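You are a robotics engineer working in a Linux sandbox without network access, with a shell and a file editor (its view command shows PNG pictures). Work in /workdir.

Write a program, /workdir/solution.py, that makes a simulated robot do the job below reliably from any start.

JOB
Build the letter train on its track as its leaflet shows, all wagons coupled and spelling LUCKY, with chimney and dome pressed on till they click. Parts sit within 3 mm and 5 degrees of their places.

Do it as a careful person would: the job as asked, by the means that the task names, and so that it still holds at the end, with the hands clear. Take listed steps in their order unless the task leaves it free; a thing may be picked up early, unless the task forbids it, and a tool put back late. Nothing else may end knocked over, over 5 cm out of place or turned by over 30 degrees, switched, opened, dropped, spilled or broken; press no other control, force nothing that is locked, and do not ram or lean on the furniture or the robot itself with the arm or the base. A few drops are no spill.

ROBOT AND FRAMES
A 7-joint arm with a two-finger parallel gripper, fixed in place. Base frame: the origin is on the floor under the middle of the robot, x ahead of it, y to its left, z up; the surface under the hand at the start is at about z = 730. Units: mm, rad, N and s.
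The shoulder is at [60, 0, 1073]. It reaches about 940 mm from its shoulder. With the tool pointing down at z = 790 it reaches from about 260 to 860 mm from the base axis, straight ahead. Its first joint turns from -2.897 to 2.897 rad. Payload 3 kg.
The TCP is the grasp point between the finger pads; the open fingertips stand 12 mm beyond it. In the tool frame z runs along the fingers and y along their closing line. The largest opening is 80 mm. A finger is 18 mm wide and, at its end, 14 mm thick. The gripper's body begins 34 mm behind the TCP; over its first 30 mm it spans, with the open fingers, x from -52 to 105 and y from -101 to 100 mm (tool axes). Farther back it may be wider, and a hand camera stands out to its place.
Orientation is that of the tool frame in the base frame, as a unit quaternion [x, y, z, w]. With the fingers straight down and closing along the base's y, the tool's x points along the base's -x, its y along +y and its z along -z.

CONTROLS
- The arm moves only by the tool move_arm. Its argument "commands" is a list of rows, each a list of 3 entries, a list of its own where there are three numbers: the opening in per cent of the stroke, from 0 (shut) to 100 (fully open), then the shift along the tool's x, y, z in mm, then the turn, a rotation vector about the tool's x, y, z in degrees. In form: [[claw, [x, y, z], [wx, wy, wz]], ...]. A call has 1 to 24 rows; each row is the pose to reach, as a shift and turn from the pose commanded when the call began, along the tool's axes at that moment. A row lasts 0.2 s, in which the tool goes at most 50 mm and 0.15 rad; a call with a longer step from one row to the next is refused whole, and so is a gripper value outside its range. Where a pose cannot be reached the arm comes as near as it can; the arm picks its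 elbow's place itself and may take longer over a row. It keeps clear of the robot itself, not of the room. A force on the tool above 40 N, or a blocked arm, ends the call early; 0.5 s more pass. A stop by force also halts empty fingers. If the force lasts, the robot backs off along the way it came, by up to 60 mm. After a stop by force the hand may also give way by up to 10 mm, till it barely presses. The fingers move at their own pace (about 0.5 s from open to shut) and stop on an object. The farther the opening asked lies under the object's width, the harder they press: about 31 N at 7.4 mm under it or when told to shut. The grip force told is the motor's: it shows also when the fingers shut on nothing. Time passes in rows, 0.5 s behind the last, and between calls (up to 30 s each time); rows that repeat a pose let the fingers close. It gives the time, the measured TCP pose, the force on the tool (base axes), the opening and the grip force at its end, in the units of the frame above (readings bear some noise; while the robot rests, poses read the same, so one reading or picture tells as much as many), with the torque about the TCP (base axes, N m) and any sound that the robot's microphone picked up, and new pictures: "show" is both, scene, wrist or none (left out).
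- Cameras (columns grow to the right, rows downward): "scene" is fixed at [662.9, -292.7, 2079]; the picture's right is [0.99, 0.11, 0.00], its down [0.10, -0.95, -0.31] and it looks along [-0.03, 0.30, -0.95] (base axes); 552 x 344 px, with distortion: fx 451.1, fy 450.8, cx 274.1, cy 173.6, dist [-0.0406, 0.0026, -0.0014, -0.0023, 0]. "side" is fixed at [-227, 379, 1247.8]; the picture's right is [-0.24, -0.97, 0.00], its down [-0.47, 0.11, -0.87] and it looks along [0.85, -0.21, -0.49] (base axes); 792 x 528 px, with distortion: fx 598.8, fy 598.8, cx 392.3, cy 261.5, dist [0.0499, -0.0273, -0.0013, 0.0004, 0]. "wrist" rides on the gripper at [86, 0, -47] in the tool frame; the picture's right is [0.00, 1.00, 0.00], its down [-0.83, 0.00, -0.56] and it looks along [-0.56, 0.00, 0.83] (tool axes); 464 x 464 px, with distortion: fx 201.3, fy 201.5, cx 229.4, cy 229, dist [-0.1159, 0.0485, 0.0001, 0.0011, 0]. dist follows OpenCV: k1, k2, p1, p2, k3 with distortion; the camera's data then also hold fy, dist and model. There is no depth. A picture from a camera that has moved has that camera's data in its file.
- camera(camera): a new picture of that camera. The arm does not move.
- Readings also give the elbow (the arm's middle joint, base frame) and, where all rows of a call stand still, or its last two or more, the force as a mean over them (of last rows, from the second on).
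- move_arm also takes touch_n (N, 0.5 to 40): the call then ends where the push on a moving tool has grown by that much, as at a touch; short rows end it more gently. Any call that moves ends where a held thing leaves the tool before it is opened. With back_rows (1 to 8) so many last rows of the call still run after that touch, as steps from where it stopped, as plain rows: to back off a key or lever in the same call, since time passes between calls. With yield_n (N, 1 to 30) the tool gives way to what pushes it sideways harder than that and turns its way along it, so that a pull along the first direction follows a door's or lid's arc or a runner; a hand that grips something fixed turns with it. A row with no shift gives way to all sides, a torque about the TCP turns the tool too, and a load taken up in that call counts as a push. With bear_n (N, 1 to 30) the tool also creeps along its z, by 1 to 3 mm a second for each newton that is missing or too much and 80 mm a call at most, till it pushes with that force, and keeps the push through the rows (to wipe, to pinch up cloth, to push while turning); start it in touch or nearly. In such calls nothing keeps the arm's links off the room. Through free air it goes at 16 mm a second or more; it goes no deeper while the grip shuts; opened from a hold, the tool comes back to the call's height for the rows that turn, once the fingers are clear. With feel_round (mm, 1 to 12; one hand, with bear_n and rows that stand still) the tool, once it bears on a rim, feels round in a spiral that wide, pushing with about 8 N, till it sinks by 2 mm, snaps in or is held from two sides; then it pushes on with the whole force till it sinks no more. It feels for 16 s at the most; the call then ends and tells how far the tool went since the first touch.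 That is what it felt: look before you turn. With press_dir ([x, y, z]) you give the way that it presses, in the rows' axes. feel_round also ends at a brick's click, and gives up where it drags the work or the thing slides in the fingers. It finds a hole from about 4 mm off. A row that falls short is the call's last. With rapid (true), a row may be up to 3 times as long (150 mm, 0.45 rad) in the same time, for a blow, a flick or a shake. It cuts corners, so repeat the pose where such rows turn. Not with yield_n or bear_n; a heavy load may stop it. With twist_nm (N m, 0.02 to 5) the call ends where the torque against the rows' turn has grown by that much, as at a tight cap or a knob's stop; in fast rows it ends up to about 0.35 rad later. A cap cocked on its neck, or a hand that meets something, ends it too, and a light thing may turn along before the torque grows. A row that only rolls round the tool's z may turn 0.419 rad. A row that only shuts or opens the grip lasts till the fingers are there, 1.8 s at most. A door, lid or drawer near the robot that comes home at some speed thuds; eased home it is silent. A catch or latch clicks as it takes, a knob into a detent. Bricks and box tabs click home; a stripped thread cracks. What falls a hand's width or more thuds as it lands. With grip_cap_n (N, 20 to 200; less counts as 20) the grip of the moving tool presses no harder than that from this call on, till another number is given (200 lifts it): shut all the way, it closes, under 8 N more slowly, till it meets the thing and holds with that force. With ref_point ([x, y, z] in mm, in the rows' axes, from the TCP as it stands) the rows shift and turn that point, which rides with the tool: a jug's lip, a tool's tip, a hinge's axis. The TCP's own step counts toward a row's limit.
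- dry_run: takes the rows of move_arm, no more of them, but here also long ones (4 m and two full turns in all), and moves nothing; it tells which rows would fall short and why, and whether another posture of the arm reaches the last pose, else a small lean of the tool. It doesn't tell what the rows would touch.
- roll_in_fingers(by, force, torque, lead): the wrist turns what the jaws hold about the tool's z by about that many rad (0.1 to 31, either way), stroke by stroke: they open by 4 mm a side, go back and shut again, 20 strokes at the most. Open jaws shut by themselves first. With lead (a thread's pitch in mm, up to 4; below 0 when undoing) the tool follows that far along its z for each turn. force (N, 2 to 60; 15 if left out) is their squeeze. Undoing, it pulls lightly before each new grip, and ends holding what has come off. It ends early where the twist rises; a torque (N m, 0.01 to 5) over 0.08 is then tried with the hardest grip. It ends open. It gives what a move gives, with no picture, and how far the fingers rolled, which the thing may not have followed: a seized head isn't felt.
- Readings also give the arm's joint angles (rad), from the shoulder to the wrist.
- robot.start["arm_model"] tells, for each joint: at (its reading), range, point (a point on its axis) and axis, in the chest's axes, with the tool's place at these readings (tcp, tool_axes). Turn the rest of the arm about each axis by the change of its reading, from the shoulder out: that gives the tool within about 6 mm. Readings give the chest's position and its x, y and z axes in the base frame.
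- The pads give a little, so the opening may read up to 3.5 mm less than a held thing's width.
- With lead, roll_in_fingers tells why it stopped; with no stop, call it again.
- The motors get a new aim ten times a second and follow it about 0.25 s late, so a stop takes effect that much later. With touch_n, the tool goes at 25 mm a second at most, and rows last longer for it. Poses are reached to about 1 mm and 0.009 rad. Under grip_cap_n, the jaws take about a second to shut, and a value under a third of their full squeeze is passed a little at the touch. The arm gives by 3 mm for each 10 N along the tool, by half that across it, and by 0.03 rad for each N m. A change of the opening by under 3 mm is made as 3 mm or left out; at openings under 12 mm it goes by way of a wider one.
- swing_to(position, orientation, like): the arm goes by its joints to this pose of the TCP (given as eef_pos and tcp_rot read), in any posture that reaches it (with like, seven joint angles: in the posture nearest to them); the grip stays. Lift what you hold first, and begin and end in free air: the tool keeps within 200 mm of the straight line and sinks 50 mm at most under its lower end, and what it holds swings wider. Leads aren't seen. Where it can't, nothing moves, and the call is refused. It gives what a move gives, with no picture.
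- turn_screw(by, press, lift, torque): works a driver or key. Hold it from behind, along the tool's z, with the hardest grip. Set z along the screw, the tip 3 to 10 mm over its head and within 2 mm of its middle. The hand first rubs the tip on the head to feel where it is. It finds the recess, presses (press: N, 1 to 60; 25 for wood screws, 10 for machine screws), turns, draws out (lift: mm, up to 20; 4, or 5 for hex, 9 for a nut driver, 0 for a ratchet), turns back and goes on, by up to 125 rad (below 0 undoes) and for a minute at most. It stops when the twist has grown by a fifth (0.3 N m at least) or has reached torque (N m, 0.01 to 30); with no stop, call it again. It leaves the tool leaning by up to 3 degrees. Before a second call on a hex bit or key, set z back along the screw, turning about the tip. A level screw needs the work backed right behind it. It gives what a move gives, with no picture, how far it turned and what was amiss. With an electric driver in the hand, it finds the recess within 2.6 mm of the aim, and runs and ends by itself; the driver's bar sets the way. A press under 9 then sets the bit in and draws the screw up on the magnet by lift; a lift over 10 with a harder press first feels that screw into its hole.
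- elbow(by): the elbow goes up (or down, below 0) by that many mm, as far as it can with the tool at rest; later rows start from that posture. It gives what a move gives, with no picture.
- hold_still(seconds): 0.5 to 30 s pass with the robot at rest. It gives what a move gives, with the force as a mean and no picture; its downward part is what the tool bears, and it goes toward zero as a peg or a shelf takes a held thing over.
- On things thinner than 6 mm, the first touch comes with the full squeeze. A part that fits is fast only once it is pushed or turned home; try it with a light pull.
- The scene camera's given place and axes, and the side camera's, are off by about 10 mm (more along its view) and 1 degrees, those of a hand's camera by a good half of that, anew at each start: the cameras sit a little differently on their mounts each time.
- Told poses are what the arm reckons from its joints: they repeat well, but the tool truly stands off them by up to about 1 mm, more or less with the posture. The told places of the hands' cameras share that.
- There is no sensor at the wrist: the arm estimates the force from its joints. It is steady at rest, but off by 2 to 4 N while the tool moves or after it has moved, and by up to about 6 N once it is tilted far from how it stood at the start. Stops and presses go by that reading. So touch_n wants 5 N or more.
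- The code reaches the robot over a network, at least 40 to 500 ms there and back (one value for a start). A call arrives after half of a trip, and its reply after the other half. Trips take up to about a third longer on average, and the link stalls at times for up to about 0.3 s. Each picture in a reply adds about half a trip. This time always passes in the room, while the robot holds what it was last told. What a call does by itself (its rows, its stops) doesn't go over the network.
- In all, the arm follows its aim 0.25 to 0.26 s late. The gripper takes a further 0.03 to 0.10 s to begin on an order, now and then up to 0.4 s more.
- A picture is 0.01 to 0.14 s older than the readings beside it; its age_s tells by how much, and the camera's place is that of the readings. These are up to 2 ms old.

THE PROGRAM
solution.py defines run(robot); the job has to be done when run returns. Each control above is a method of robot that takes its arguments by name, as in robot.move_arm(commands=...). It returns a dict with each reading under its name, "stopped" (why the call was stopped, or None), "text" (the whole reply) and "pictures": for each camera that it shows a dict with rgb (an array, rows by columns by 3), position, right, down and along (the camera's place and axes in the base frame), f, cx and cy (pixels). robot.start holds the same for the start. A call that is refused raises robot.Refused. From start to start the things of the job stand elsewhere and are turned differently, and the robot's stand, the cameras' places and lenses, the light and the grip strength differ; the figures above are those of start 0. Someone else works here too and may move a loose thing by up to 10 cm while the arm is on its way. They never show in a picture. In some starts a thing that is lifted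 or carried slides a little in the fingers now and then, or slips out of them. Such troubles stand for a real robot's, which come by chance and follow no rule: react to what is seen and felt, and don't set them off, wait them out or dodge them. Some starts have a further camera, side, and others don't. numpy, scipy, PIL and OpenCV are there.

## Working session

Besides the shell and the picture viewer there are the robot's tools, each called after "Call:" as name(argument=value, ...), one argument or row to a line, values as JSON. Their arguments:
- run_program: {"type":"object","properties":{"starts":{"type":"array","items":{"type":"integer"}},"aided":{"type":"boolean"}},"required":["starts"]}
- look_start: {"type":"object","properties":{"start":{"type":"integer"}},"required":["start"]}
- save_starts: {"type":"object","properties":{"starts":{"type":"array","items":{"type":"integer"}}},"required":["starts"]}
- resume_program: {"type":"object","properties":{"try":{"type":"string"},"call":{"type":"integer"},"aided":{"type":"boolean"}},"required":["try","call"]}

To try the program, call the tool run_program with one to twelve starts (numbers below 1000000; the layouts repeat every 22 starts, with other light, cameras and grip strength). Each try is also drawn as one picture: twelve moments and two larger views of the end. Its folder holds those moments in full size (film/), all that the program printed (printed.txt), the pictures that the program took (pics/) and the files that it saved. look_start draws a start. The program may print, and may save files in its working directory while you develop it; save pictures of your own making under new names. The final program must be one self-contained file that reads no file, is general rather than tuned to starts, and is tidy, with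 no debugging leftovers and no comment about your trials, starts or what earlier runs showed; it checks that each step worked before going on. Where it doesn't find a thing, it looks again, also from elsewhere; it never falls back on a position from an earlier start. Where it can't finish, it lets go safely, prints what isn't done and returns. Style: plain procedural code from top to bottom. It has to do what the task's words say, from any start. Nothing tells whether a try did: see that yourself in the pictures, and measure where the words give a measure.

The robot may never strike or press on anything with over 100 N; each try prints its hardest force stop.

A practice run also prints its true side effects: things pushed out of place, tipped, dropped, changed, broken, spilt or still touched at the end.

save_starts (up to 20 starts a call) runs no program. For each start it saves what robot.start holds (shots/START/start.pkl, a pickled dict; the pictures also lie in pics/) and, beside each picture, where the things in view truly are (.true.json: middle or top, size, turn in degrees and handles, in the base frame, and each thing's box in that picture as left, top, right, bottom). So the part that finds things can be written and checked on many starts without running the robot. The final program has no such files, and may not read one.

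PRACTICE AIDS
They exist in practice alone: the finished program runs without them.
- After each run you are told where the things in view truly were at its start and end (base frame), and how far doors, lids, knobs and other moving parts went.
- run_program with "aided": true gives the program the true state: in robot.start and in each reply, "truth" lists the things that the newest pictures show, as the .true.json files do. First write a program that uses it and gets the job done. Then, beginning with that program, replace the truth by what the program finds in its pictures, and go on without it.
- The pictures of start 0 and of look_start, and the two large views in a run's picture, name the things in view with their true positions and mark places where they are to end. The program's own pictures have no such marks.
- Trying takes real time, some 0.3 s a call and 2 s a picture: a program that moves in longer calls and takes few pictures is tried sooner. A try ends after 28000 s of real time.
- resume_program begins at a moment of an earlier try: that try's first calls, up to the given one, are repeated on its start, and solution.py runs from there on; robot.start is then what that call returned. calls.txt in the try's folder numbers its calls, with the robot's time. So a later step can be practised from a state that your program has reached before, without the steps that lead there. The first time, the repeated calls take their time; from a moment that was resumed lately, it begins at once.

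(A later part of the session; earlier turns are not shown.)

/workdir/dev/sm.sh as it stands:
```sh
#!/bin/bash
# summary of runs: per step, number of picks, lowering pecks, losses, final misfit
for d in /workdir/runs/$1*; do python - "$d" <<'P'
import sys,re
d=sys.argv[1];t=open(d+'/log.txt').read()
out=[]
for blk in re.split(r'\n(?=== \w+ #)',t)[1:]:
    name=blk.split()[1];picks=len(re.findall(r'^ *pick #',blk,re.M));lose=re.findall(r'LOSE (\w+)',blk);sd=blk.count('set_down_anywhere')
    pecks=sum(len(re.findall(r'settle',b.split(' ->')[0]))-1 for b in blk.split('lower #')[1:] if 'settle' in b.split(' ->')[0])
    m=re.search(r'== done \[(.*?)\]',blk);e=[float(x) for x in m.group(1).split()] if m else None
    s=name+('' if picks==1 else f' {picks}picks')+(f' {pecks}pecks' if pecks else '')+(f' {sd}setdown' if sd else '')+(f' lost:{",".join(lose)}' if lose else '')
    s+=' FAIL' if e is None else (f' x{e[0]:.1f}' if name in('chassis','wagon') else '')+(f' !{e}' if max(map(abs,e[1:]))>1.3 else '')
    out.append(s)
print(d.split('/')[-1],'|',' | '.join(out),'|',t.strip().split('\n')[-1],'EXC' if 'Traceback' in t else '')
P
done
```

```bash
cd /workdir; cp solution.py dev/sol_028.py; wc -l src/*; dev/sm.sh 028 2>&1 | head -150
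```

```text
    89 src/a_head.py
   238 src/b_models.py
    38 src/c1_camera.py
   122 src/c2_colour.py
    93 src/c3_edges.py
   192 src/c4_find.py
   275 src/d_arm.py
   245 src/e_look.py
   292 src/f_plan.py
   280 src/g_work.py
   144 src/h_track.py
   206 src/i_job.py
  2214 total
028_start220 | chassis x-0.3 | wagon x-0.0 | wagon x-0.3 | wagon x-0.8 | wagon x-1.3 | wagon x-1.1 | boiler | cab | roof | chimney | dome | L | U | C | K | Y 2picks | END t1459 real 1965 cpu 217 rss 361 
028_start224 | chassis x0.1 | wagon x-0.0 | wagon x-0.5 | wagon x0.1 | wagon x-0.3 | wagon 2picks x0.1 | boiler | cab | roof | chimney | dome 7pecks FAIL | dome | L | U | C 2picks | K 6picks lost:K,K | Y | END t1970 real 2491 cpu 273 rss 361 
028_start225 | chassis x-0.3 | wagon x0.5 | wagon x-0.6 | wagon x-0.5 | wagon x-0.7 | wagon x0.8 | boiler | cab | roof | chimney 2picks lost:chimney | dome | L | U | C 1pecks | K | Y 3picks | cab | roof 3picks | END t2442 real 2889 cpu 350 rss 362 
028_start227 | chassis x-0.6 | wagon x-0.4 | wagon x-1.3 | wagon x0.2 | wagon x-0.3 | wagon 2picks x-0.9 | boiler | cab | roof | chimney | dome ![-0.24, -0.41, 1.34] | L | U | C | K | Y | END t1506 real 2056 cpu 219 rss 361 
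028_start229 | chassis x1.3 | wagon x-0.7 | wagon x0.6 | wagon 1pecks x-0.6 | wagon x-0.5 | wagon 2picks x-1.9 | boiler | cab | roof | chimney 2picks 1setdown lost:chimney | dome | L | U 3picks 2pecks lost:U | C | K | Y 2picks 2pecks lost:Y | END t1863 real 2463 cpu 313 rss 360 
028_start230 | chassis x-0.9 | wagon x-0.0 | wagon x-0.4 | wagon x-1.1 | wagon x-0.9 | wagon x0.7 | boiler | cab | roof | chimney | dome | L | U | C 2picks | K | Y | END t1397 real 1952 cpu 227 rss 365 
028_start231 | chassis x-1.0 | wagon x-1.2 | wagon x-0.6 | wagon x0.0 | wagon 1pecks x-0.1 | wagon 2picks FAIL | wagon 0picks FAIL | wagon 0picks FAIL | wagon 0picks FAIL | END t1078 real 1500 cpu 220 rss 361 
028_start232 | chassis x0.3 | wagon x-0.6 | wagon x0.9 | wagon x1.9 | wagon x-1.6 | wagon x-1.1 | boiler | cab | roof | chimney | dome 4picks 1setdown | L | U | C | K | Y | END t1499 real 2056 cpu 248 rss 362 
028_start233 | chassis x-0.4 | wagon x-0.1 | wagon x-0.7 | wagon x-0.4 | wagon x-1.2 | wagon 2picks x0.5 | boiler | cab | roof | chimney | dome | L | U | C | K | Y 2picks 2pecks | END t2108 real 2537 cpu 266 rss 361 
028_start235 | chassis x-0.5 | wagon x-0.4 | wagon x-0.7 | wagon x-0.8 | wagon x-0.4 | wagon x0.4 | boiler | cab | roof | chimney | dome | L | U | C | K | Y | END t1238 real 1779 cpu 209 rss 366 
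028_start237 | chassis x0.5 | wagon x-0.5 | wagon x0.5 | wagon x-0.4 | wagon x-0.3 | wagon x0.1 | boiler 1pecks | cab | roof | chimney | dome | L | U | C 2picks lost:C | K | Y 4picks | END t1974 real 2473 cpu 281 rss 365 
028_start241 | chassis x0.5 | wagon x0.2 | wagon x-0.1 | wagon x0.2 | wagon x-0.4 | wagon 2picks x-0.1 | boiler | cab | roof | chimney | dome 2picks | L | U | C | K 2picks | Y | END t1395 real 2014 cpu 214 rss 365 
```

```bash
cd /workdir; grep -n "" runs/028_start231/log.txt | tail -90 | cut -c1-230
```

```text
333:  plan wagon None 1.6s
334:  blockers []
335:  examine wagon #402
336:    refit wagon pic142x3 m464 p0.93 s0.82 e0.80 [ 0.14 -0.38  0.03] [-0.1  0.  -0. ]
337:   -> True [960.2 128.5 745.9] up [0.19 0.01 0.98] [ 0.15 -0.39  0.03] [-0.1  0.  -0. ]
338:  plan wagon None 2.1s
339:  plan wagon None 1.7s
340:  blockers []
341:  examine wagon #408
342:    refit wagon pic145x3 m523 p0.96 s0.92 e0.80 [-0.13  0.06  0.06] [-0.  -0.   0.1]
343:   -> True [960.4 128.6 745.9] up [0.19 0.   0.98] [-0.13  0.06  0.06] [-0.  -0.   0.1]
344:  plan wagon None 1.7s
345:  plan wagon None 1.5s
346:  blockers []
347:  examine wagon #414
348:    refit wagon pic148x3 m459 p0.94 s0.79 e0.81 [ 0.31 -0.14  0.08] [-0.1 -0.1 -0.1]
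349:   -> True [960.1 128.5 746. ] up [0.19 0.   0.98] [ 0.31 -0.14  0.08] [-0.1 -0.1 -0.1]
350:  plan wagon None 1.5s
351:  plan wagon None 1.5s
352:  blockers []
353:== FAILED
354:review #420
355:  find_track #420
356:   -> True
357:  track moved [0.09 0.05 0.02] [-0.  0. -0.] at [-190.49  -11.13   -0.1 ] [-0.  -0.   0.3]
358:  rolled chassis by 0.0 to -1.8 1.5s
359:  refit chassis pic160x8 m621 p0.85 s0.82 e0.77 [ 0.06 -0.37  0.  ] [-0.7 -0.1 -0. ]
360:  rolled wagon by 0.0 to -1.5 1.0s
361:  refit wagon pic160x8 m431 p0.86 s0.77 e0.80 [ 0.01 -0.09  0.  ] [0. 0. 0.]
362:  rolled wagon by 0.0 to -0.7 1.0s
363:  refit wagon pic160x8 m447 p0.86 s0.74 e0.84 [-0.01 -0.09  0.19] [ 0.1 -0.  -0. ]
364:  rolled wagon by 0.0 to 0.1 1.6s
365:  refit wagon pic160x8 m489 p0.87 s0.80 e0.88 [-0.2  -0.14  0.1 ] [0.  0.1 0.1]
366:  rolled wagon by 0.0 to 0.3 0.8s
367:  refit wagon pic160x8 m484 p0.86 s0.78 e0.88 [-0.09 -0.05  0.06] [ 0.1 -0.1  0. ]
368:REVIEW chassis [-1.7 -0.8  0. ] | wagon [-1.5 -0.1 -0.1] | wagon [-0.7 -0.5  0.1] | wagon [-0.1  0.2 -0.1] | wagon [ 0.2 -0.3 -0.1] | wagon NO [343.3 -66.5 -15.5] | boiler NO [  72.5 -102.6  -30.1] | cab NO [ 121.3 -106.5  -29
369:== wagon #444 t927 real 1313
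370:  examine wagon #444
371:    refit wagon pic163x3 m496 p0.95 s0.92 e0.75 [-0.2   0.13 -0.05] [0.1 0.1 0.1]
372:   -> True [960.3 128.5 745.9] up [0.19 0.   0.98] [-0.21  0.13 -0.05] [0.1 0.1 0.1]
373:  plan wagon None 1.6s
374:  plan wagon None 2.4s
375:  blockers []
376:  examine wagon #450
377:    refit wagon pic166x3 m453 p0.94 s0.79 e0.80 [ 0.08 -0.18  0.11] [-0.2 -0.1 -0.1]
378:   -> True [960.2 128.6 746.1] up [0.2  0.   0.98] [ 0.08 -0.18  0.11] [-0.2 -0.1 -0.1]
379:  plan wagon None 1.4s
380:  plan wagon None 1.5s
381:  blockers []
382:  examine wagon #456
383:    refit wagon pic169x3 m513 p0.95 s0.92 e0.78 [-0.23  0.34 -0.35] [0.2 0.2 0.1]
384:   -> True [960.5 128.5 745.7] up [0.19 0.   0.98] [-0.23  0.34 -0.35] [0.2 0.2 0.1]
385:  plan wagon None 3.6s
386:  plan wagon None 2.4s
387:  blockers []
388:  examine wagon #462
389:    refit wagon pic172x3 m455 p0.95 s0.79 e0.80 [ 0.3  -0.25  0.37] [-0.1 -0.1 -0.1]
390:   -> True [960.1 128.5 746.1] up [0.19 0.   0.98] [ 0.31 -0.27  0.38] [-0.1 -0.1 -0.1]
391:  plan wagon None 1.4s
392:  plan wagon None 1.6s
393:  blockers []
394:== FAILED
395:review #468
396:  find_track #468
397:   -> True
398:  track moved [-0.07  0.08  0.13] [0. 0. 0.] at [-190.56  -11.05    0.03] [-0.   0.   0.3]
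399:  rolled chassis by 0.0 to -1.7 1.0s
400:  refit chassis pic184x8 m661 p0.86 s0.83 e0.81 [ 0.1   0.03 -0.07] [ 0.3  0.  -0. ]
401:  rolled wagon by 0.0 to -1.5 1.0s
402:  refit wagon pic184x8 m424 p0.86 s0.77 e0.79 [ 0.13 -0.05 -0.09] [ 0. -0.  0.]
403:  rolled wagon by 0.0 to -0.7 1.2s
404:  refit wagon pic184x8 m428 p0.87 s0.74 e0.81 [ 0.1   0.04 -0.28] [ 0.1  0.  -0. ]
405:  rolled wagon by 0.0 to -0.1 0.8s
406:  refit wagon pic184x8 m484 p0.88 s0.80 e0.86 [ 0.23 -0.03 -0.24] [ 0.  -0.1 -0. ]
407:  rolled wagon by 0.0 to 0.2 0.8s
408:  refit wagon pic184x8 m484 p0.86 s0.78 e0.88 [ 0.14 -0.09 -0.12] [-0.1  0.   0. ]
409:REVIEW chassis [-1.6 -0.8 -0. ] | wagon [-1.4 -0.1 -0.2] | wagon [-0.6 -0.5 -0.2] | wagon [ 0.2  0.1 -0.3] | wagon [ 0.4 -0.4 -0.2] | wagon NO [343.4 -66.6 -15.2] | boiler NO [  72.5 -102.6  -29.6] | cab NO [ 121.3 -106.5  -29
410:move_track #492
411:  shift [180.65   0.    -0.  ]
412:  push_track #492
413:    settle 2 [ 0.01  0.21 -0.12] 0.05
414:    #497 t1038 move_arm z770.5 F[0.9 0.  0.6] w28.2  
415:    #499 t1046 move_arm z772.7 F[-4.7  5.1  3.1] w28.2  
416:    #500 t1052 move_arm z772.0 F[-5.1  3.7  4.8] w28.2  
417:    #501 t1055 move_arm z772.4 F[-5.   3.4  4.6] w28.2  
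418:    find_track #503
419:     -> True
420:    track moved [ 1.31  1.69 -0.14] [-0.  -0.   0.1] at [-9.53 -8.28 -0.13] [-0.1 -0.   0.5]
421:   -> True
422:END t1078 real 1500 cpu 220 rss 361
```

```bash
cd /workdir; cat src/f_plan.py
```

```text
# ---------------------------------------------------------------- grips and plans

BLIND = 60


def sample_grips(model):
    """Tool poses on a part at which both pads hold it, with the width held, the opening needed and a cost."""
    centre = model.middle * Z
    reach = 6 * int(length(model.corners - centre).max() / 6 + 3)
    span = np.arange(-reach, reach + 1)
    cells, pad = grid(span, span), grid(np.arange(-8, 9), np.arange(-8, 9))
    off_grooves = (np.abs(pad) > 2).all(1)
    x, z = grid(span[12:-12:1 if model.round else 2], span[12:-12:1 if model.round else 2]).T.astype(int) + reach
    ceiling = np.interp(span - span[x, None], (-21, -20, 23, 24, 64, 65), (-40, -34, -34, -60, -60, -34))
    found = []
    for closing in (Y, Z, -Z) if model.round else (Y, -Y, X, -X, Z, -Z):
        along = Y if closing[2] else -Z
        down = np.c_[np.cross(closing, along), closing, along]
        origins = centre + cells @ down[:, ::2].T
        faces = np.array([100 - cast(model, origins + 100 * way, -way)[0].clip(0, 200) for way in (closing, -closing)])
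        for pitch in turn(Y, np.arange(0, 1 if model.round and closing[2] else 360, 15)):
            source = np.clip(np.round(cells @ pitch[::2, ::2].T) + reach, 0, 2 * reach).astype(int)
            relief = faces[:, source @ (len(span), 1)].reshape(2, len(span), -1)
            inner, outer, shank, channel = (ndimage.maximum_filter(relief, (1, *size))
                                            for size in ((13, 13), (21, 21), (25, 29), (25, 1)))
            top, nearest = inner[:, x, z], np.where(relief[0] > -99, span, 999).min(1)
            channel = np.maximum.accumulate(channel, 2)[:, x, z + 11]
            opening = top.sum(0) + 2 * (channel - top).max(0) + 9
            fits = ((outer[:, x, z] - top < .9) & (shank[:, x, np.maximum(z - 23, 0)] - top < 3.5)).all(0)
            fits &= (top.sum(0) > 8) & (opening < 79) & (nearest - span[z, None] > ceiling).all(1)
            under = relief[:, x[fits, None] + pad[:, 0].astype(int), z[fits, None] + pad[:, 1].astype(int)]
            touch = (under > top[:, fits, None] - .4).all(0)
            share = touch / np.maximum(touch.sum(1, keepdims=True), 1)
            middle = share @ pad
            spread = np.einsum("nk,ki,kj->nij", share, pad, pad) - middle[:, :, None] * middle[:, None]
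            narrow, wide = np.sqrt(np.abs(np.linalg.eigvalsh(spread)) + 1e-6).T
            local = np.c_[span[x], (top[0] - top[1]) / 2, span[z]][fits]
            contact = centre + (local + np.insert(middle, 1, 0, 1)) @ (down @ pitch).T
            cost = 4 / wide + 2 / (narrow + 1) + length(middle) / 5 + length(contact[:, :2]) / 12 + contact[:, 2] / 60
            cost += 3 * (wide < 2.2) + np.where((touch & off_grooves).sum(1) > 2, 0, np.inf)
            poses = frame(centre + (local - 3 * Z) @ (down @ pitch).T, down @ pitch)
            good = choice_of_grips(model, poses, opening[fits], cost)
            found.append((poses[good], top.sum(0)[fits][good], opening[fits][good], cost[good], 0 * good + len(found)))
    return Bag(**dict(zip(("poses", "widths", "openings", "costs", "kinds"), map(np.concatenate, zip(*found)))))


def floor_room(model, poses, openings):
    """For each way in which a part can lie or stand: how far the fingertips of each grip stay above the floor."""
    floors = np.vstack([model.rests, model.tilts, [np.eye(4)]]) @ model.twins[::12 if model.round else 1, None]
    tools = floors.reshape(-1, 1, 4, 4) @ poses
    return tools[..., 2, 3] + 12 * tools[..., 2, 2] - 9 * np.abs(tools[..., 2, 0]) - (openings / 2 + 14) * np.abs(tools[..., 2, 1])


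def choice_of_grips(model, poses, openings, costs):
    """Of grips from one direction: a spread of the firm ones, and the firmest for each two ways that the part can lie."""
    order = np.argsort(costs)[:(costs < 10).sum()]
    firm = order[costs[order] < min(costs.min(initial=9) + 2, 6.5)]
    chosen = [firm[::1 + len(firm) // 50], order[::1 + len(order) // 15]]
    rooms = floor_room(model, poses[order], openings[order])
    for one, other in combinations([*(rooms > 2.2), *(rooms > 4)], 2):
        chosen.append(order[one & other][:1])
    return np.unique(np.concatenate(chosen))


def some(grips, index):
    return Bag(**{key: values[index] for key, values in vars(grips).items()})


def sample_rests(model):
    """The ways in which a part lies still, as poses on the plane z = 0."""
    centre = np.average(model.skin.points, 0, model.skin.areas)
    tipped = turn(Z, np.arange(0, 360, 30)) @ turn(X, 14) @ -Z
    rests = np.zeros((0, 4, 4))
    faces = ConvexHull(model.corners - centre).equations
    for down in faces[np.argsort(-faces[:, 3]), :3]:
        rotation = Rotation.align_vectors(-Z, down)[0].as_matrix()
        points = (model.corners - centre) @ rotation.T
        height = -points[:, 2].min()
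        known = (rests[:, 2, :3] @ model.twins[:, :3, :3] @ -down > .95).any()
        square = np.abs(down).max() > .9 and down[2] < .5
        if square and not known and ((points @ tipped.T).max(0) > height - .05).all():
            rests = np.concatenate([rests, frame(Z * height - rotation @ centre, rotation)[None]])
    return steadied(model, rests)


def sample_tilts(model):
    """Slanted poses from which a round part falls into one of its rests, and the number of that rest."""
    centre = np.average(model.skin.points, 0, model.skin.areas)
    tilts, rests = np.zeros((0, 4, 4)), []
    for number, rest in enumerate(model.rests if model.round else ()):
        for way in (Y,) if rest[2, 2] > .9 else (Y, -Y):
            rotations = turn(way, np.arange(0, 56)) @ rest[:3, :3]
            heights = -(rotations @ (model.corners - centre).T)[:, 2].min(1)
            safe = int(.55 * heights.argmax())
            if safe > 10:
                tilts = np.vstack([tilts, [frame(Z * heights[safe] - rotations[safe] @ centre, rotations[safe])]])
                rests.append(number)
    return tilts, rests


def steadied(model, poses):
    """Spins a round part about its axis, so that its y is level."""
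    spin = np.degrees(np.arctan2(poses[..., 2, 1], poses[..., 2, 0]))
    return poses @ frame(rotation=turn(Z, spin)) if model.round else poses


def finger_room(cell, heights, tools, openings, step):
    fingers = [tools @ frame(side * Y * openings[:, None] / 2, turn(Z, 90 - 90 * side)) for side in (1, -1)]
    return np.minimum(*(headroom(heights, finger, cell.hand.finger[::step]) for finger in fingers))


def hand_room(cell, heights, tools, openings, step=1):
    """How far the hand stays above the map in each pose; step thins out the points tested."""
    return np.minimum(finger_room(cell, heights, tools, openings, step), headroom(heights, tools, cell.hand.body[::step]))


def failures_near(cell, tools):
    """For each tool pose: how often one much like it has failed."""
    distances, angles = gap(tools, np.reshape(cell.shunned, (-1, 1, 4, 4)))
    return ((distances < 25) & (angles < 22)).sum(0)


def rate_grips(cell, model, poses, grips, maps, rough=False):
    """For each pose of a part and each grip: the best way for the arm to be there, and its cost (inf if none)."""
    twins = model.twins[::6 if rough and model.round else 1]
    tools = (steadied(model, poses)[:, None] @ twins)[:, None] @ grips.poses[:, None]
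    shape, tools = tools.shape[:3], tools.reshape(-1, 4, 4)
    widths, openings = (np.broadcast_to(values[:, None], shape).ravel() for values in (grips.widths, grips.openings))
    lean = np.degrees(np.arccos(np.clip(-tools[:, 2, 2], -1, 1)))
    index = np.flatnonzero((lean < 77) & (np.abs(tools[:, 2, 1]) < .75))
    for back, spread, step in ((0, openings, 23), (0, widths, 1), (0, openings, 1), (15, openings, 3),
                               (35, openings, 3), (55, openings, 3)):
        index = index[hand_room(cell, maps.tight, tools[index] @ frame(-back * Z), spread[index], step) > 1.2]
    costs, joints = np.full(len(tools), np.inf), np.zeros((len(tools), 7))
    joints[index], strain = solve_joints(cell.arm, tools[index])
    index, strain = index[np.isfinite(strain)], strain[np.isfinite(strain)]
    room = hand_room(cell, maps.wide, tools[index], openings[index], 2)
    costs[index] = strain + (lean[index] / 40) ** 2 + np.clip(4 - room, 0, 6) / 4
    wrists = forward(cell.arm, joints[index])[2]
    costs[index[wrists[:, 2] < maps.coarse[map_cells(wrists)] + 70]] = np.inf
    costs[index] += 4 * failures_near(cell, tools[index])
    best = costs.reshape(shape).argmin(2) + np.arange(shape[0] * shape[1]).reshape(shape[:2]) * shape[2]
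    return Bag(costs=costs[best], tools=tools[best], joints=joints[best])


def map_room(cell, without):
    tight, wide = map_heights(cell, 2, without), map_heights(cell, 6, without)
    return Bag(tight=tight, wide=wide, coarse=cv2.dilate(wide, np.ones((101, 101))))


def make_place(base, offset, entry=0, ahead=None, proud=0, settles=None):
    """A pose on a base. A part is lowered in by entry, may couple to the one ahead, and is let go proud of the pose."""
    return Bag(base=base, offset=offset, entry=entry, ahead=ahead, proud=proud, settles=settles)


def parking_places(cell, part):
    """Places at which a part could be put down for a while: the boards' free slots, and their near edges.

    At an edge the hand can lean low, because it hangs out over the table. Each place names the one it settles in.
    """
    model, places = part.model, []
    tight, wide = map_heights(cell, 8, [part]), map_heights(cell, 26, [part])
    for board in (thing for thing in placed(cell) if thing.model.paint == BOARD):
        top, half = board.pose[2, 3] + BOARD_TOP, board.model.high[0] - model.radius - 8
        for (number, rest), heading in product(enumerate(model.rests), frame(rotation=turn(Z, np.arange(0, 360, 30)))):
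            poses = heading @ np.vstack([[rest], model.tilts[np.equal(model.tilted, number)]])
            corners = apply(poses[0], model.corners)
            y = board.model.low[1] + 7 + 5 * model.round - corners[corners[:, 2] < 1, 1].min()
            spots = frame(grid(np.linspace(-half, half, 9), [y], [BOARD_TOP]))
            spots = spots[tight[map_cells(apply(board.pose @ spots @ poses[0], model.probes.points))].max(1) < top + 3]
            for spot in spots[np.unique(np.linspace(0, len(spots) - 1, min(len(spots), 3 - model.round)).astype(int))]:
                places += [make_place(board, offset, settles=len(places)) for offset in spot @ poses]
        for (x, size), heading in product(board.model.slots, (0, 180)):
            if size == model.tenon and wide[map_cells(apply(board.pose, (x, 51, 0)))] < top + 3:
                places.append(make_place(board, frame((x, 51, BOARD_TOP), turn(Z, heading)), 10, settles=len(places)))
    return places


def poses_of(places):
    return np.array([shifted(place.base.pose @ place.offset, Z * place.proud) for place in places])


def rate_picks(cell, part, grips, maps, twists):
    """Like rate_grips for a part as it lies, but also for grips that turn it a little as the fingers close."""
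    middle = apply(part.pose, part.model.middle)
    poses = frame(middle, turn(Z, np.array(twists))) @ frame(-middle) @ part.pose
    ways = []
    for degrees, pose in zip(twists, poses):
        wider = some(grips, slice(None))
        wider.openings = np.minimum(grips.openings + abs(degrees) * .8, 80)
        way = some(rate_grips(cell, part.model, pose[None], wider, maps), 0)
        way.openings, way.twists = wider.openings, degrees + 0 * wider.openings
        if degrees:
            index = np.flatnonzero(np.isfinite(way.costs))
            x, y, z = np.moveaxis(apply(inverse(way.tools[index]) @ part.pose, part.model.probes.points), -1, 0)
            struck = ((np.abs(x) < 13) & (z < 15) & (np.abs(y) > way.openings[index, None] / 2 - 4)) | (z < -31)
            way.costs[index] += np.where(struck.any(1), np.inf, 4 + (degrees / 8) ** 2)
        ways.append(way)
    best = np.argmin([way.costs for way in ways], 0), np.arange(len(grips.costs))
    return Bag(**{key: np.array([vars(way)[key] for way in ways])[best] for key in vars(ways[0])})


def shortlist(model, usable):
    """For each direction of the hand and each two situations, the best grip that would do in both."""
    grips = model.grips
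    order, chosen = np.argsort(grips.costs), []
    for first, second in combinations([*usable, *(floor_room(model, grips.poses, grips.openings) > 2.2)], 2):
        both = order[(first & second)[order]]
        chosen.append(both[np.unique(grips.kinds[both], return_index=True)[1]])
    return np.unique(np.concatenate(chosen))


def direct_costs(cell, part, seat, maps):
    """For each grip: how the part would be picked, and the cost of taking it on to its seat."""
    grips = grips_of(part.model)
    onward = rate_grips(cell, part.model, poses_of([seat]), grips, maps).costs[0] if seat else grips.costs + np.inf
    return rate_picks(cell, part, grips, maps, (0,)), onward


def plan_move(cell, part, seat, maps, keep_off=None):
    """The first grip on a part's way to its seat, and the places at which it may be set down.

    Where one grip can't take it there, the way leads over the boards, where the part is gripped anew.
    If there is no such way either, the plan is a blind one: to take the part into the open, however it then lies.
    Without a seat, the part is just put out of the way, far from the point keep_off.
    """
    model, places = part.model, [seat] if seat else []
    pick, onward = direct_costs(cell, part, seat, maps)
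    grips, remaining = model.grips, np.zeros(len(places))
    if (pick.costs + grips.costs + onward).min() > 9:
        if not model.round and pick.costs.min() > 6:
            pick = rate_picks(cell, part, grips, maps, (0, -8, 8, -16, 16, -24, 24))
        parkings = parking_places(cell, part)
        if parkings and np.isfinite(pick.costs).any():
            index = shortlist(model, [np.isfinite(pick.costs), np.isfinite(onward)])
            there = rate_grips(cell, model, poses_of(parkings), some(grips, index), maps, rough=True).costs
            ahead = np.array([np.inf if seat else 3 - place.entry / 4 for place in parkings])
            if keep_off is not None:
                ahead[length(poses_of(parkings)[:, :3, 3] - keep_off) < 220] = np.inf
            for _ in range(4):
                if seat:
                    leaving = 3 + (there + (grips.costs + onward)[index]).min(1, initial=np.inf)
                    ahead = np.minimum(ahead, leaving[[place.settles for place in parkings]])
                onward[index] = np.minimum(onward[index], (there + ahead[:, None]).min(0))
            places, remaining = places + parkings, np.r_[remaining, ahead]
    total = pick.costs + grips.costs + np.minimum(onward, BLIND)
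    best = total.argmin()
    if np.isfinite(total[best]):
        return Bag(grip=some(grips, [best]), pick=some(pick, best), cost=total[best], places=places, remaining=remaining)


def blockers(cell, part, plan):
    """The loose parts that are in the hand's way, if a much better plan than this one could be made without them."""
    loose = [other for other in parts_of(cell) if other.pose is not None and not other.seated and other is not part]
    maps, limit = map_room(cell, [part] + loose), plan.cost - 10 if plan else np.inf
    plan = plan_move(cell, part, part.seat, maps)
    if plan is None or plan.cost > limit:
        return []
    place, ends = choose_place(cell, part, plan, plan.grip, maps), [plan.pick.tools]
    if place and place.asked is part.seat:
        ends.append(place.base.pose @ place.offset @ plan.grip.poses[0])
    tools = np.vstack([np.array(ends) @ frame(-back * Z) for back in (0, 25, 55)])
    points = np.vstack([hand_points(cell, plan.pick.openings), apply(inverse(plan.grip.poses[0]), part.model.probes.points)])
    hand = apply(tools, points).reshape(-1, 3)

    def touched(other):
        outline = apply(other.pose, other.model.probes.points)
        return (outline[:, 2] + 3 > np.array([hand[near, 2].min(initial=np.inf) for near in
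                                              KDTree(hand[:, :2]).query_ball_point(outline[:, :2], 7)])).any()
    return list(filter(touched, loose))


def choose_place(cell, part, plan, grip, maps):
    """The best of a plan's places for a part held in this grip, with the tool's pose and the joints for it."""
    if not plan.places:
        return None
    ways = rate_grips(cell, part.model, poses_of(plan.places), grip, maps)
    best = (ways.costs[:, 0] + np.minimum(plan.remaining, BLIND)).argmin()
    if np.isfinite(ways.costs[best, 0]):
        place, way = plan.places[best], some(ways, (best, 0))
        offset = inverse(place.base.pose) @ way.tools @ inverse(grip.poses[0])
        return Bag(base=place.base, offset=offset, entry=place.entry, joints=way.joints, asked=place)


def grips_of(model):
    if model.grips is None:
        model.rests = sample_rests(model)
        model.tilts, model.tilted = sample_tilts(model)
        model.grips = sample_grips(model)
    return model.grips
```

```bash
cd /workdir; grep -n "" runs/028_start231/log.txt | sed -n 215,335p | cut -c1-200
```

```text
215:  blockers ['C']
216:  put_aside #242
217:    examine C #242
218:      refit C pic80x3 m359 p1.00 s0.91 e0.79 [-0.04 -0.24  0.29] [-0.3  0.1 -0.2]
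219:     -> True [848.6 134.6 768.5] up [0. 0. 1.] [-0.04 -0.24  0.29] [-0.3  0.1 -0.2]
220:    plan C cost 11.9 y[-1.  0.  0.] z[ 0.    0.5  -0.87] at[ 0.  -9.3 49.4] w38.0 o47 tw0 lean 30 q[ 0.13  1.    0.03  1.36  0.69  0.44 -1.23] places 292 4.0s
221:    pick #249
222:      refit C pic81x1 m354 p0.84 s0.95 e0.87 [-0.1   0.59  0.01] [1.2 0.  0.7]
223:      settle 1 [ 0.33 -0.26  0.08] 0.18
224:      #255 t558 move_arm z796.6 F[1.1 0.9 1.3] w47.1  
225:     -> True width 37.2 for 38.0
226:      refit C pic82x1 m294 p0.98 s0.98 e0.64 [ 0.38 -0.74  0.04] [-2.1 -0.7  0.1]
227:    in hand True [ 1.11 -0.19 -0.2 ] [-0.5 -2.1  0.4]
228:    place engine board [-95. -65.  26.] up[ 0. -1. -0.] lean 62 q[ 1.4   0.96 -0.02  1.54 -0.82  1.49 -0.52]
229:    lower #258
230:        refit C pic83x1 m340 p1.00 s1.04 e0.72 [ 0.93 -0.77  0.37] [-2.3 -0.9 -0.1]
231:      in hand True [0.35 0.33 0.23] [-0.3 -0.2 -0.1]
232:        refit C pic84x1 m342 p1.00 s1.04 e0.72 [ 0.91 -0.79  0.2 ] [-2.3 -0.9 -0.1]
233:      in hand True [-0.16 -0.05 -0.12] [-0.   0.1  0. ]
234:      refit engine board pic84x1 m4866 p0.87 s0.91 e0.79 [0.17 0.02 0.49] [-0.1 -0.  -0. ]
235:      settle 1 [-0.01  0.05 -0.46] 0.28
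236:      #265 t577 move_arm z764.4 F[-0.9 -0.9  2.7] w37.2  
237:     -> True [ 0.1  -0.52 -0.08] [0.  0.1 0. ]
238:    let_go #265
239:    examine C #267
240:      refit C pic87x3 m418 p1.00 s1.17 e0.77 [0.36 0.42 0.25] [0.2 0.1 0.1]
241:     -> True [327.4 497.9 754.9] up [-0.   -1.   -0.04] [0.36 0.42 0.25] [0.2 0.1 0.1]
242:  examine wagon #275
243:    refit wagon pic90x3 m443 p0.96 s0.79 e0.78 [ 0.01 -0.08  0.07] [-0.2  0.   0.1]
244:   -> True [948.3 121.3 751.2] up [ 0.51 -0.04  0.86] [ 0.01 -0.08  0.07] [-0.2  0.   0.1]
245:  plan wagon cost 78.9 y[0. 1. 0.] z[-0.97  0.   -0.26] at[43.1  0.  19.2] w10.0 o58 tw-16 lean 44 q[ 0.07  1.41 -0.02  0.7   0.97  0.65  1.76] places 217 3.0s
246:  plan wagon cost 78.9 y[0. 1. 0.] z[-0.97  0.   -0.26] at[43.1  0.  19.2] w10.0 o58 tw-16 lean 44 q[ 0.07  1.41 -0.02  0.7   0.97  0.65  1.76] places 217 2.5s
247:  blockers []
248:  pick #283
249:    refit wagon pic91x1 m531 p0.94 s0.98 e0.86 [0.13 0.07 0.04] [-0.2  0.3  0. ]
250:    settle 2 [-0.11 -0.42  0.34] 0.37
251:    #290 t637 move_arm z777.7 F[ 1.7 -0.1  0.6] w57.9  
252:   -> False width 57.6 for 10.0
253:  examine wagon #304
254:    refit wagon pic94x3 m-3 p0.43 s0.77 e0.14 [-0.78  0.37 -0.35] [-0.3 -0.2  0.2]
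255:   -> True [960.2 128.6 746.1] up [0.19 0.   0.98] [-17.76   6.6    2.27] [ -2.9  19.2 -15.7]
256:  plan wagon None 1.8s
257:  plan wagon None 1.7s
258:  blockers []
259:  examine wagon #312
260:    refit wagon pic97x3 m507 p0.95 s0.92 e0.77 [ 0.17  0.13 -0.15] [ 0.1 -0.1 -0.2]
261:   -> True [960.2 128.4 746. ] up [0.19 0.   0.98] [ 0.17  0.13 -0.15] [ 0.1 -0.1 -0.2]
262:  plan wagon None 1.5s
263:  plan wagon None 1.6s
264:  blockers []
265:  examine wagon #318
266:    refit wagon pic100x3 m446 p0.95 s0.78 e0.78 [-0.26 -0.06 -0.  ] [-0.1 -0.  -0.1]
267:   -> True [960.3 128.6 745.9] up [0.19 0.   0.98] [-0.26 -0.06 -0.  ] [-0.1 -0.  -0.1]
268:  plan wagon None 1.6s
269:  plan wagon None 1.6s
270:  blockers []
271:== FAILED
272:review #324
273:  find_track #324
274:   -> True
275:  track moved [-0.35  0.04  0.24] [-0. -0.  0.] at [-190.54  -11.03    0.08] [0.  0.  0.3]
276:  rolled chassis by -0.6 to -1.8 0.9s
277:  refit chassis pic112x8 m609 p0.85 s0.81 e0.75 [ 0.01 -0.55  0.07] [-1.1  0.4  0.3]
278:  rolled wagon by 0.0 to -1.6 0.8s
279:  refit wagon pic112x8 m436 p0.87 s0.76 e0.81 [ 0.12 -0.04 -0.38] [ 0.3  0.2 -0.1]
280:  rolled wagon by 1.2 to -0.7 0.9s
281:  refit wagon pic112x8 m448 p0.87 s0.74 e0.84 [ 0.04 -0.05 -0.31] [0.3 0.2 0.1]
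282:  rolled wagon by 0.6 to -0.2 0.7s
283:  refit wagon pic112x8 m476 p0.88 s0.80 e0.85 [ 0.29  0.06 -0.25] [ 0.  -0.1 -0.2]
284:  rolled wagon by 0.6 to 0.5 0.7s
285:  refit wagon pic112x8 m467 p0.85 s0.79 e0.85 [-0.28 -0.14 -0.23] [0.  0.  0.1]
286:REVIEW chassis [-1.8 -0.9 -0.1] | wagon [-1.5 -0.2 -0.3] | wagon [-0.6 -0.5 -0.2] | wagon [ 0.1  0.1 -0.3] | wagon [ 0.3 -0.4 -0.2] | wagon NO [343.4 -66.5 -15.2] | boiler NO [  72.6 -102.5  -30.3
287:== wagon #348 t741 real 1097
288:  examine wagon #348
289:    refit wagon pic115x3 m514 p0.96 s0.92 e0.78 [ 0.01  0.16 -0.03] [0.2 0.1 0.2]
290:   -> True [960.4 128.5 745.9] up [0.19 0.   0.98] [ 0.01  0.16 -0.03] [0.2 0.1 0.2]
291:  plan wagon None 1.5s
292:  plan wagon None 1.4s
293:  blockers []
294:  examine wagon #354
295:    refit wagon pic118x3 m469 p0.93 s0.81 e0.81 [ 0.06 -0.3  -0.  ] [-0.1 -0.1 -0.2]
296:   -> True [960.2 128.6 745.9] up [0.19 0.   0.98] [ 0.06 -0.3  -0.  ] [-0.1 -0.1 -0.2]
297:  plan wagon None 3.3s
298:  plan wagon None 1.5s
299:  blockers []
300:  examine wagon #360
301:    refit wagon pic121x3 m516 p0.95 s0.92 e0.79 [-0.3   0.38 -0.12] [0.1 0.1 0.2]
302:   -> True [960.6 128.6 745.7] up [0.19 0.01 0.98] [-0.31  0.39 -0.13] [0.1 0.1 0.2]
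303:  plan wagon None 2.8s
304:  plan wagon None 2.5s
305:  blockers []
306:  examine wagon #366
307:    refit wagon pic124x3 m459 p0.93 s0.82 e0.80 [ 0.3  -0.1   0.16] [-0.  -0.1 -0.1]
308:   -> True [960.4 128.4 745.9] up [0.19 0.01 0.98] [ 0.3  -0.09  0.16] [-0.  -0.1 -0.1]
309:  plan wagon None 1.5s
310:  plan wagon None 1.8s
311:  blockers []
312:== FAILED
313:review #372
314:  find_track #372
315:   -> True
316:  track moved [-0.04 -0.15 -0.2 ] [-0.  -0.1 -0. ] at [-190.58  -11.18   -0.12] [-0.  -0.   0.3]
317:  rolled chassis by 0.0 to -1.8 1.1s
318:  refit chassis pic136x8 m657 p0.86 s0.83 e0.80 [ 0.02 -0.42  0.02] [-0.2  0.3 -0. ]
319:  rolled wagon by 0.0 to -1.5 0.8s
320:  refit wagon pic136x8 m436 p0.87 s0.77 e0.80 [0.   0.16 0.18] [0. 0. 0.]
321:  rolled wagon by 0.0 to -0.6 0.8s
322:  refit wagon pic136x8 m399 p0.85 s0.66 e0.83 [-0.06  0.06  0.11] [-0.1  0.1  0.1]
323:  rolled wagon by 0.0 to 0.1 0.7s
324:  refit wagon pic136x8 m484 p0.87 s0.81 e0.87 [0.03 0.16 0.07] [ 0.1 -0.   0. ]
325:  rolled wagon by 0.0 to 0.3 0.8s
326:  refit wagon pic136x8 m465 p0.85 s0.79 e0.85 [ 0.05  0.18 -0.  ] [ 0.2  0.  -0. ]
327:REVIEW chassis [-1.8 -0.4  0. ] | wagon [-1.5 -0.  -0.1] | wagon [-0.7 -0.5 -0.1] | wagon [ 0.1  0.3 -0.2] | wagon [ 0.3 -0.2 -0.2] | wagon NO [343.6 -66.3 -15.6] | boiler NO [  72.6 -102.9  -28.8
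328:== wagon #396 t833 real 1203
329:  examine wagon #396
330:    refit wagon pic139x3 m508 p0.96 s0.92 e0.77 [-0.14  0.19 -0.13] [0.  0.1 0. ]
331:   -> True [960.6 128.4 745.8] up [0.19 0.01 0.98] [-0.14  0.19 -0.13] [0.  0.1 0. ]
332:  plan wagon None 1.6s
333:  plan wagon None 1.6s
334:  blockers []
335:  examine wagon #402
```

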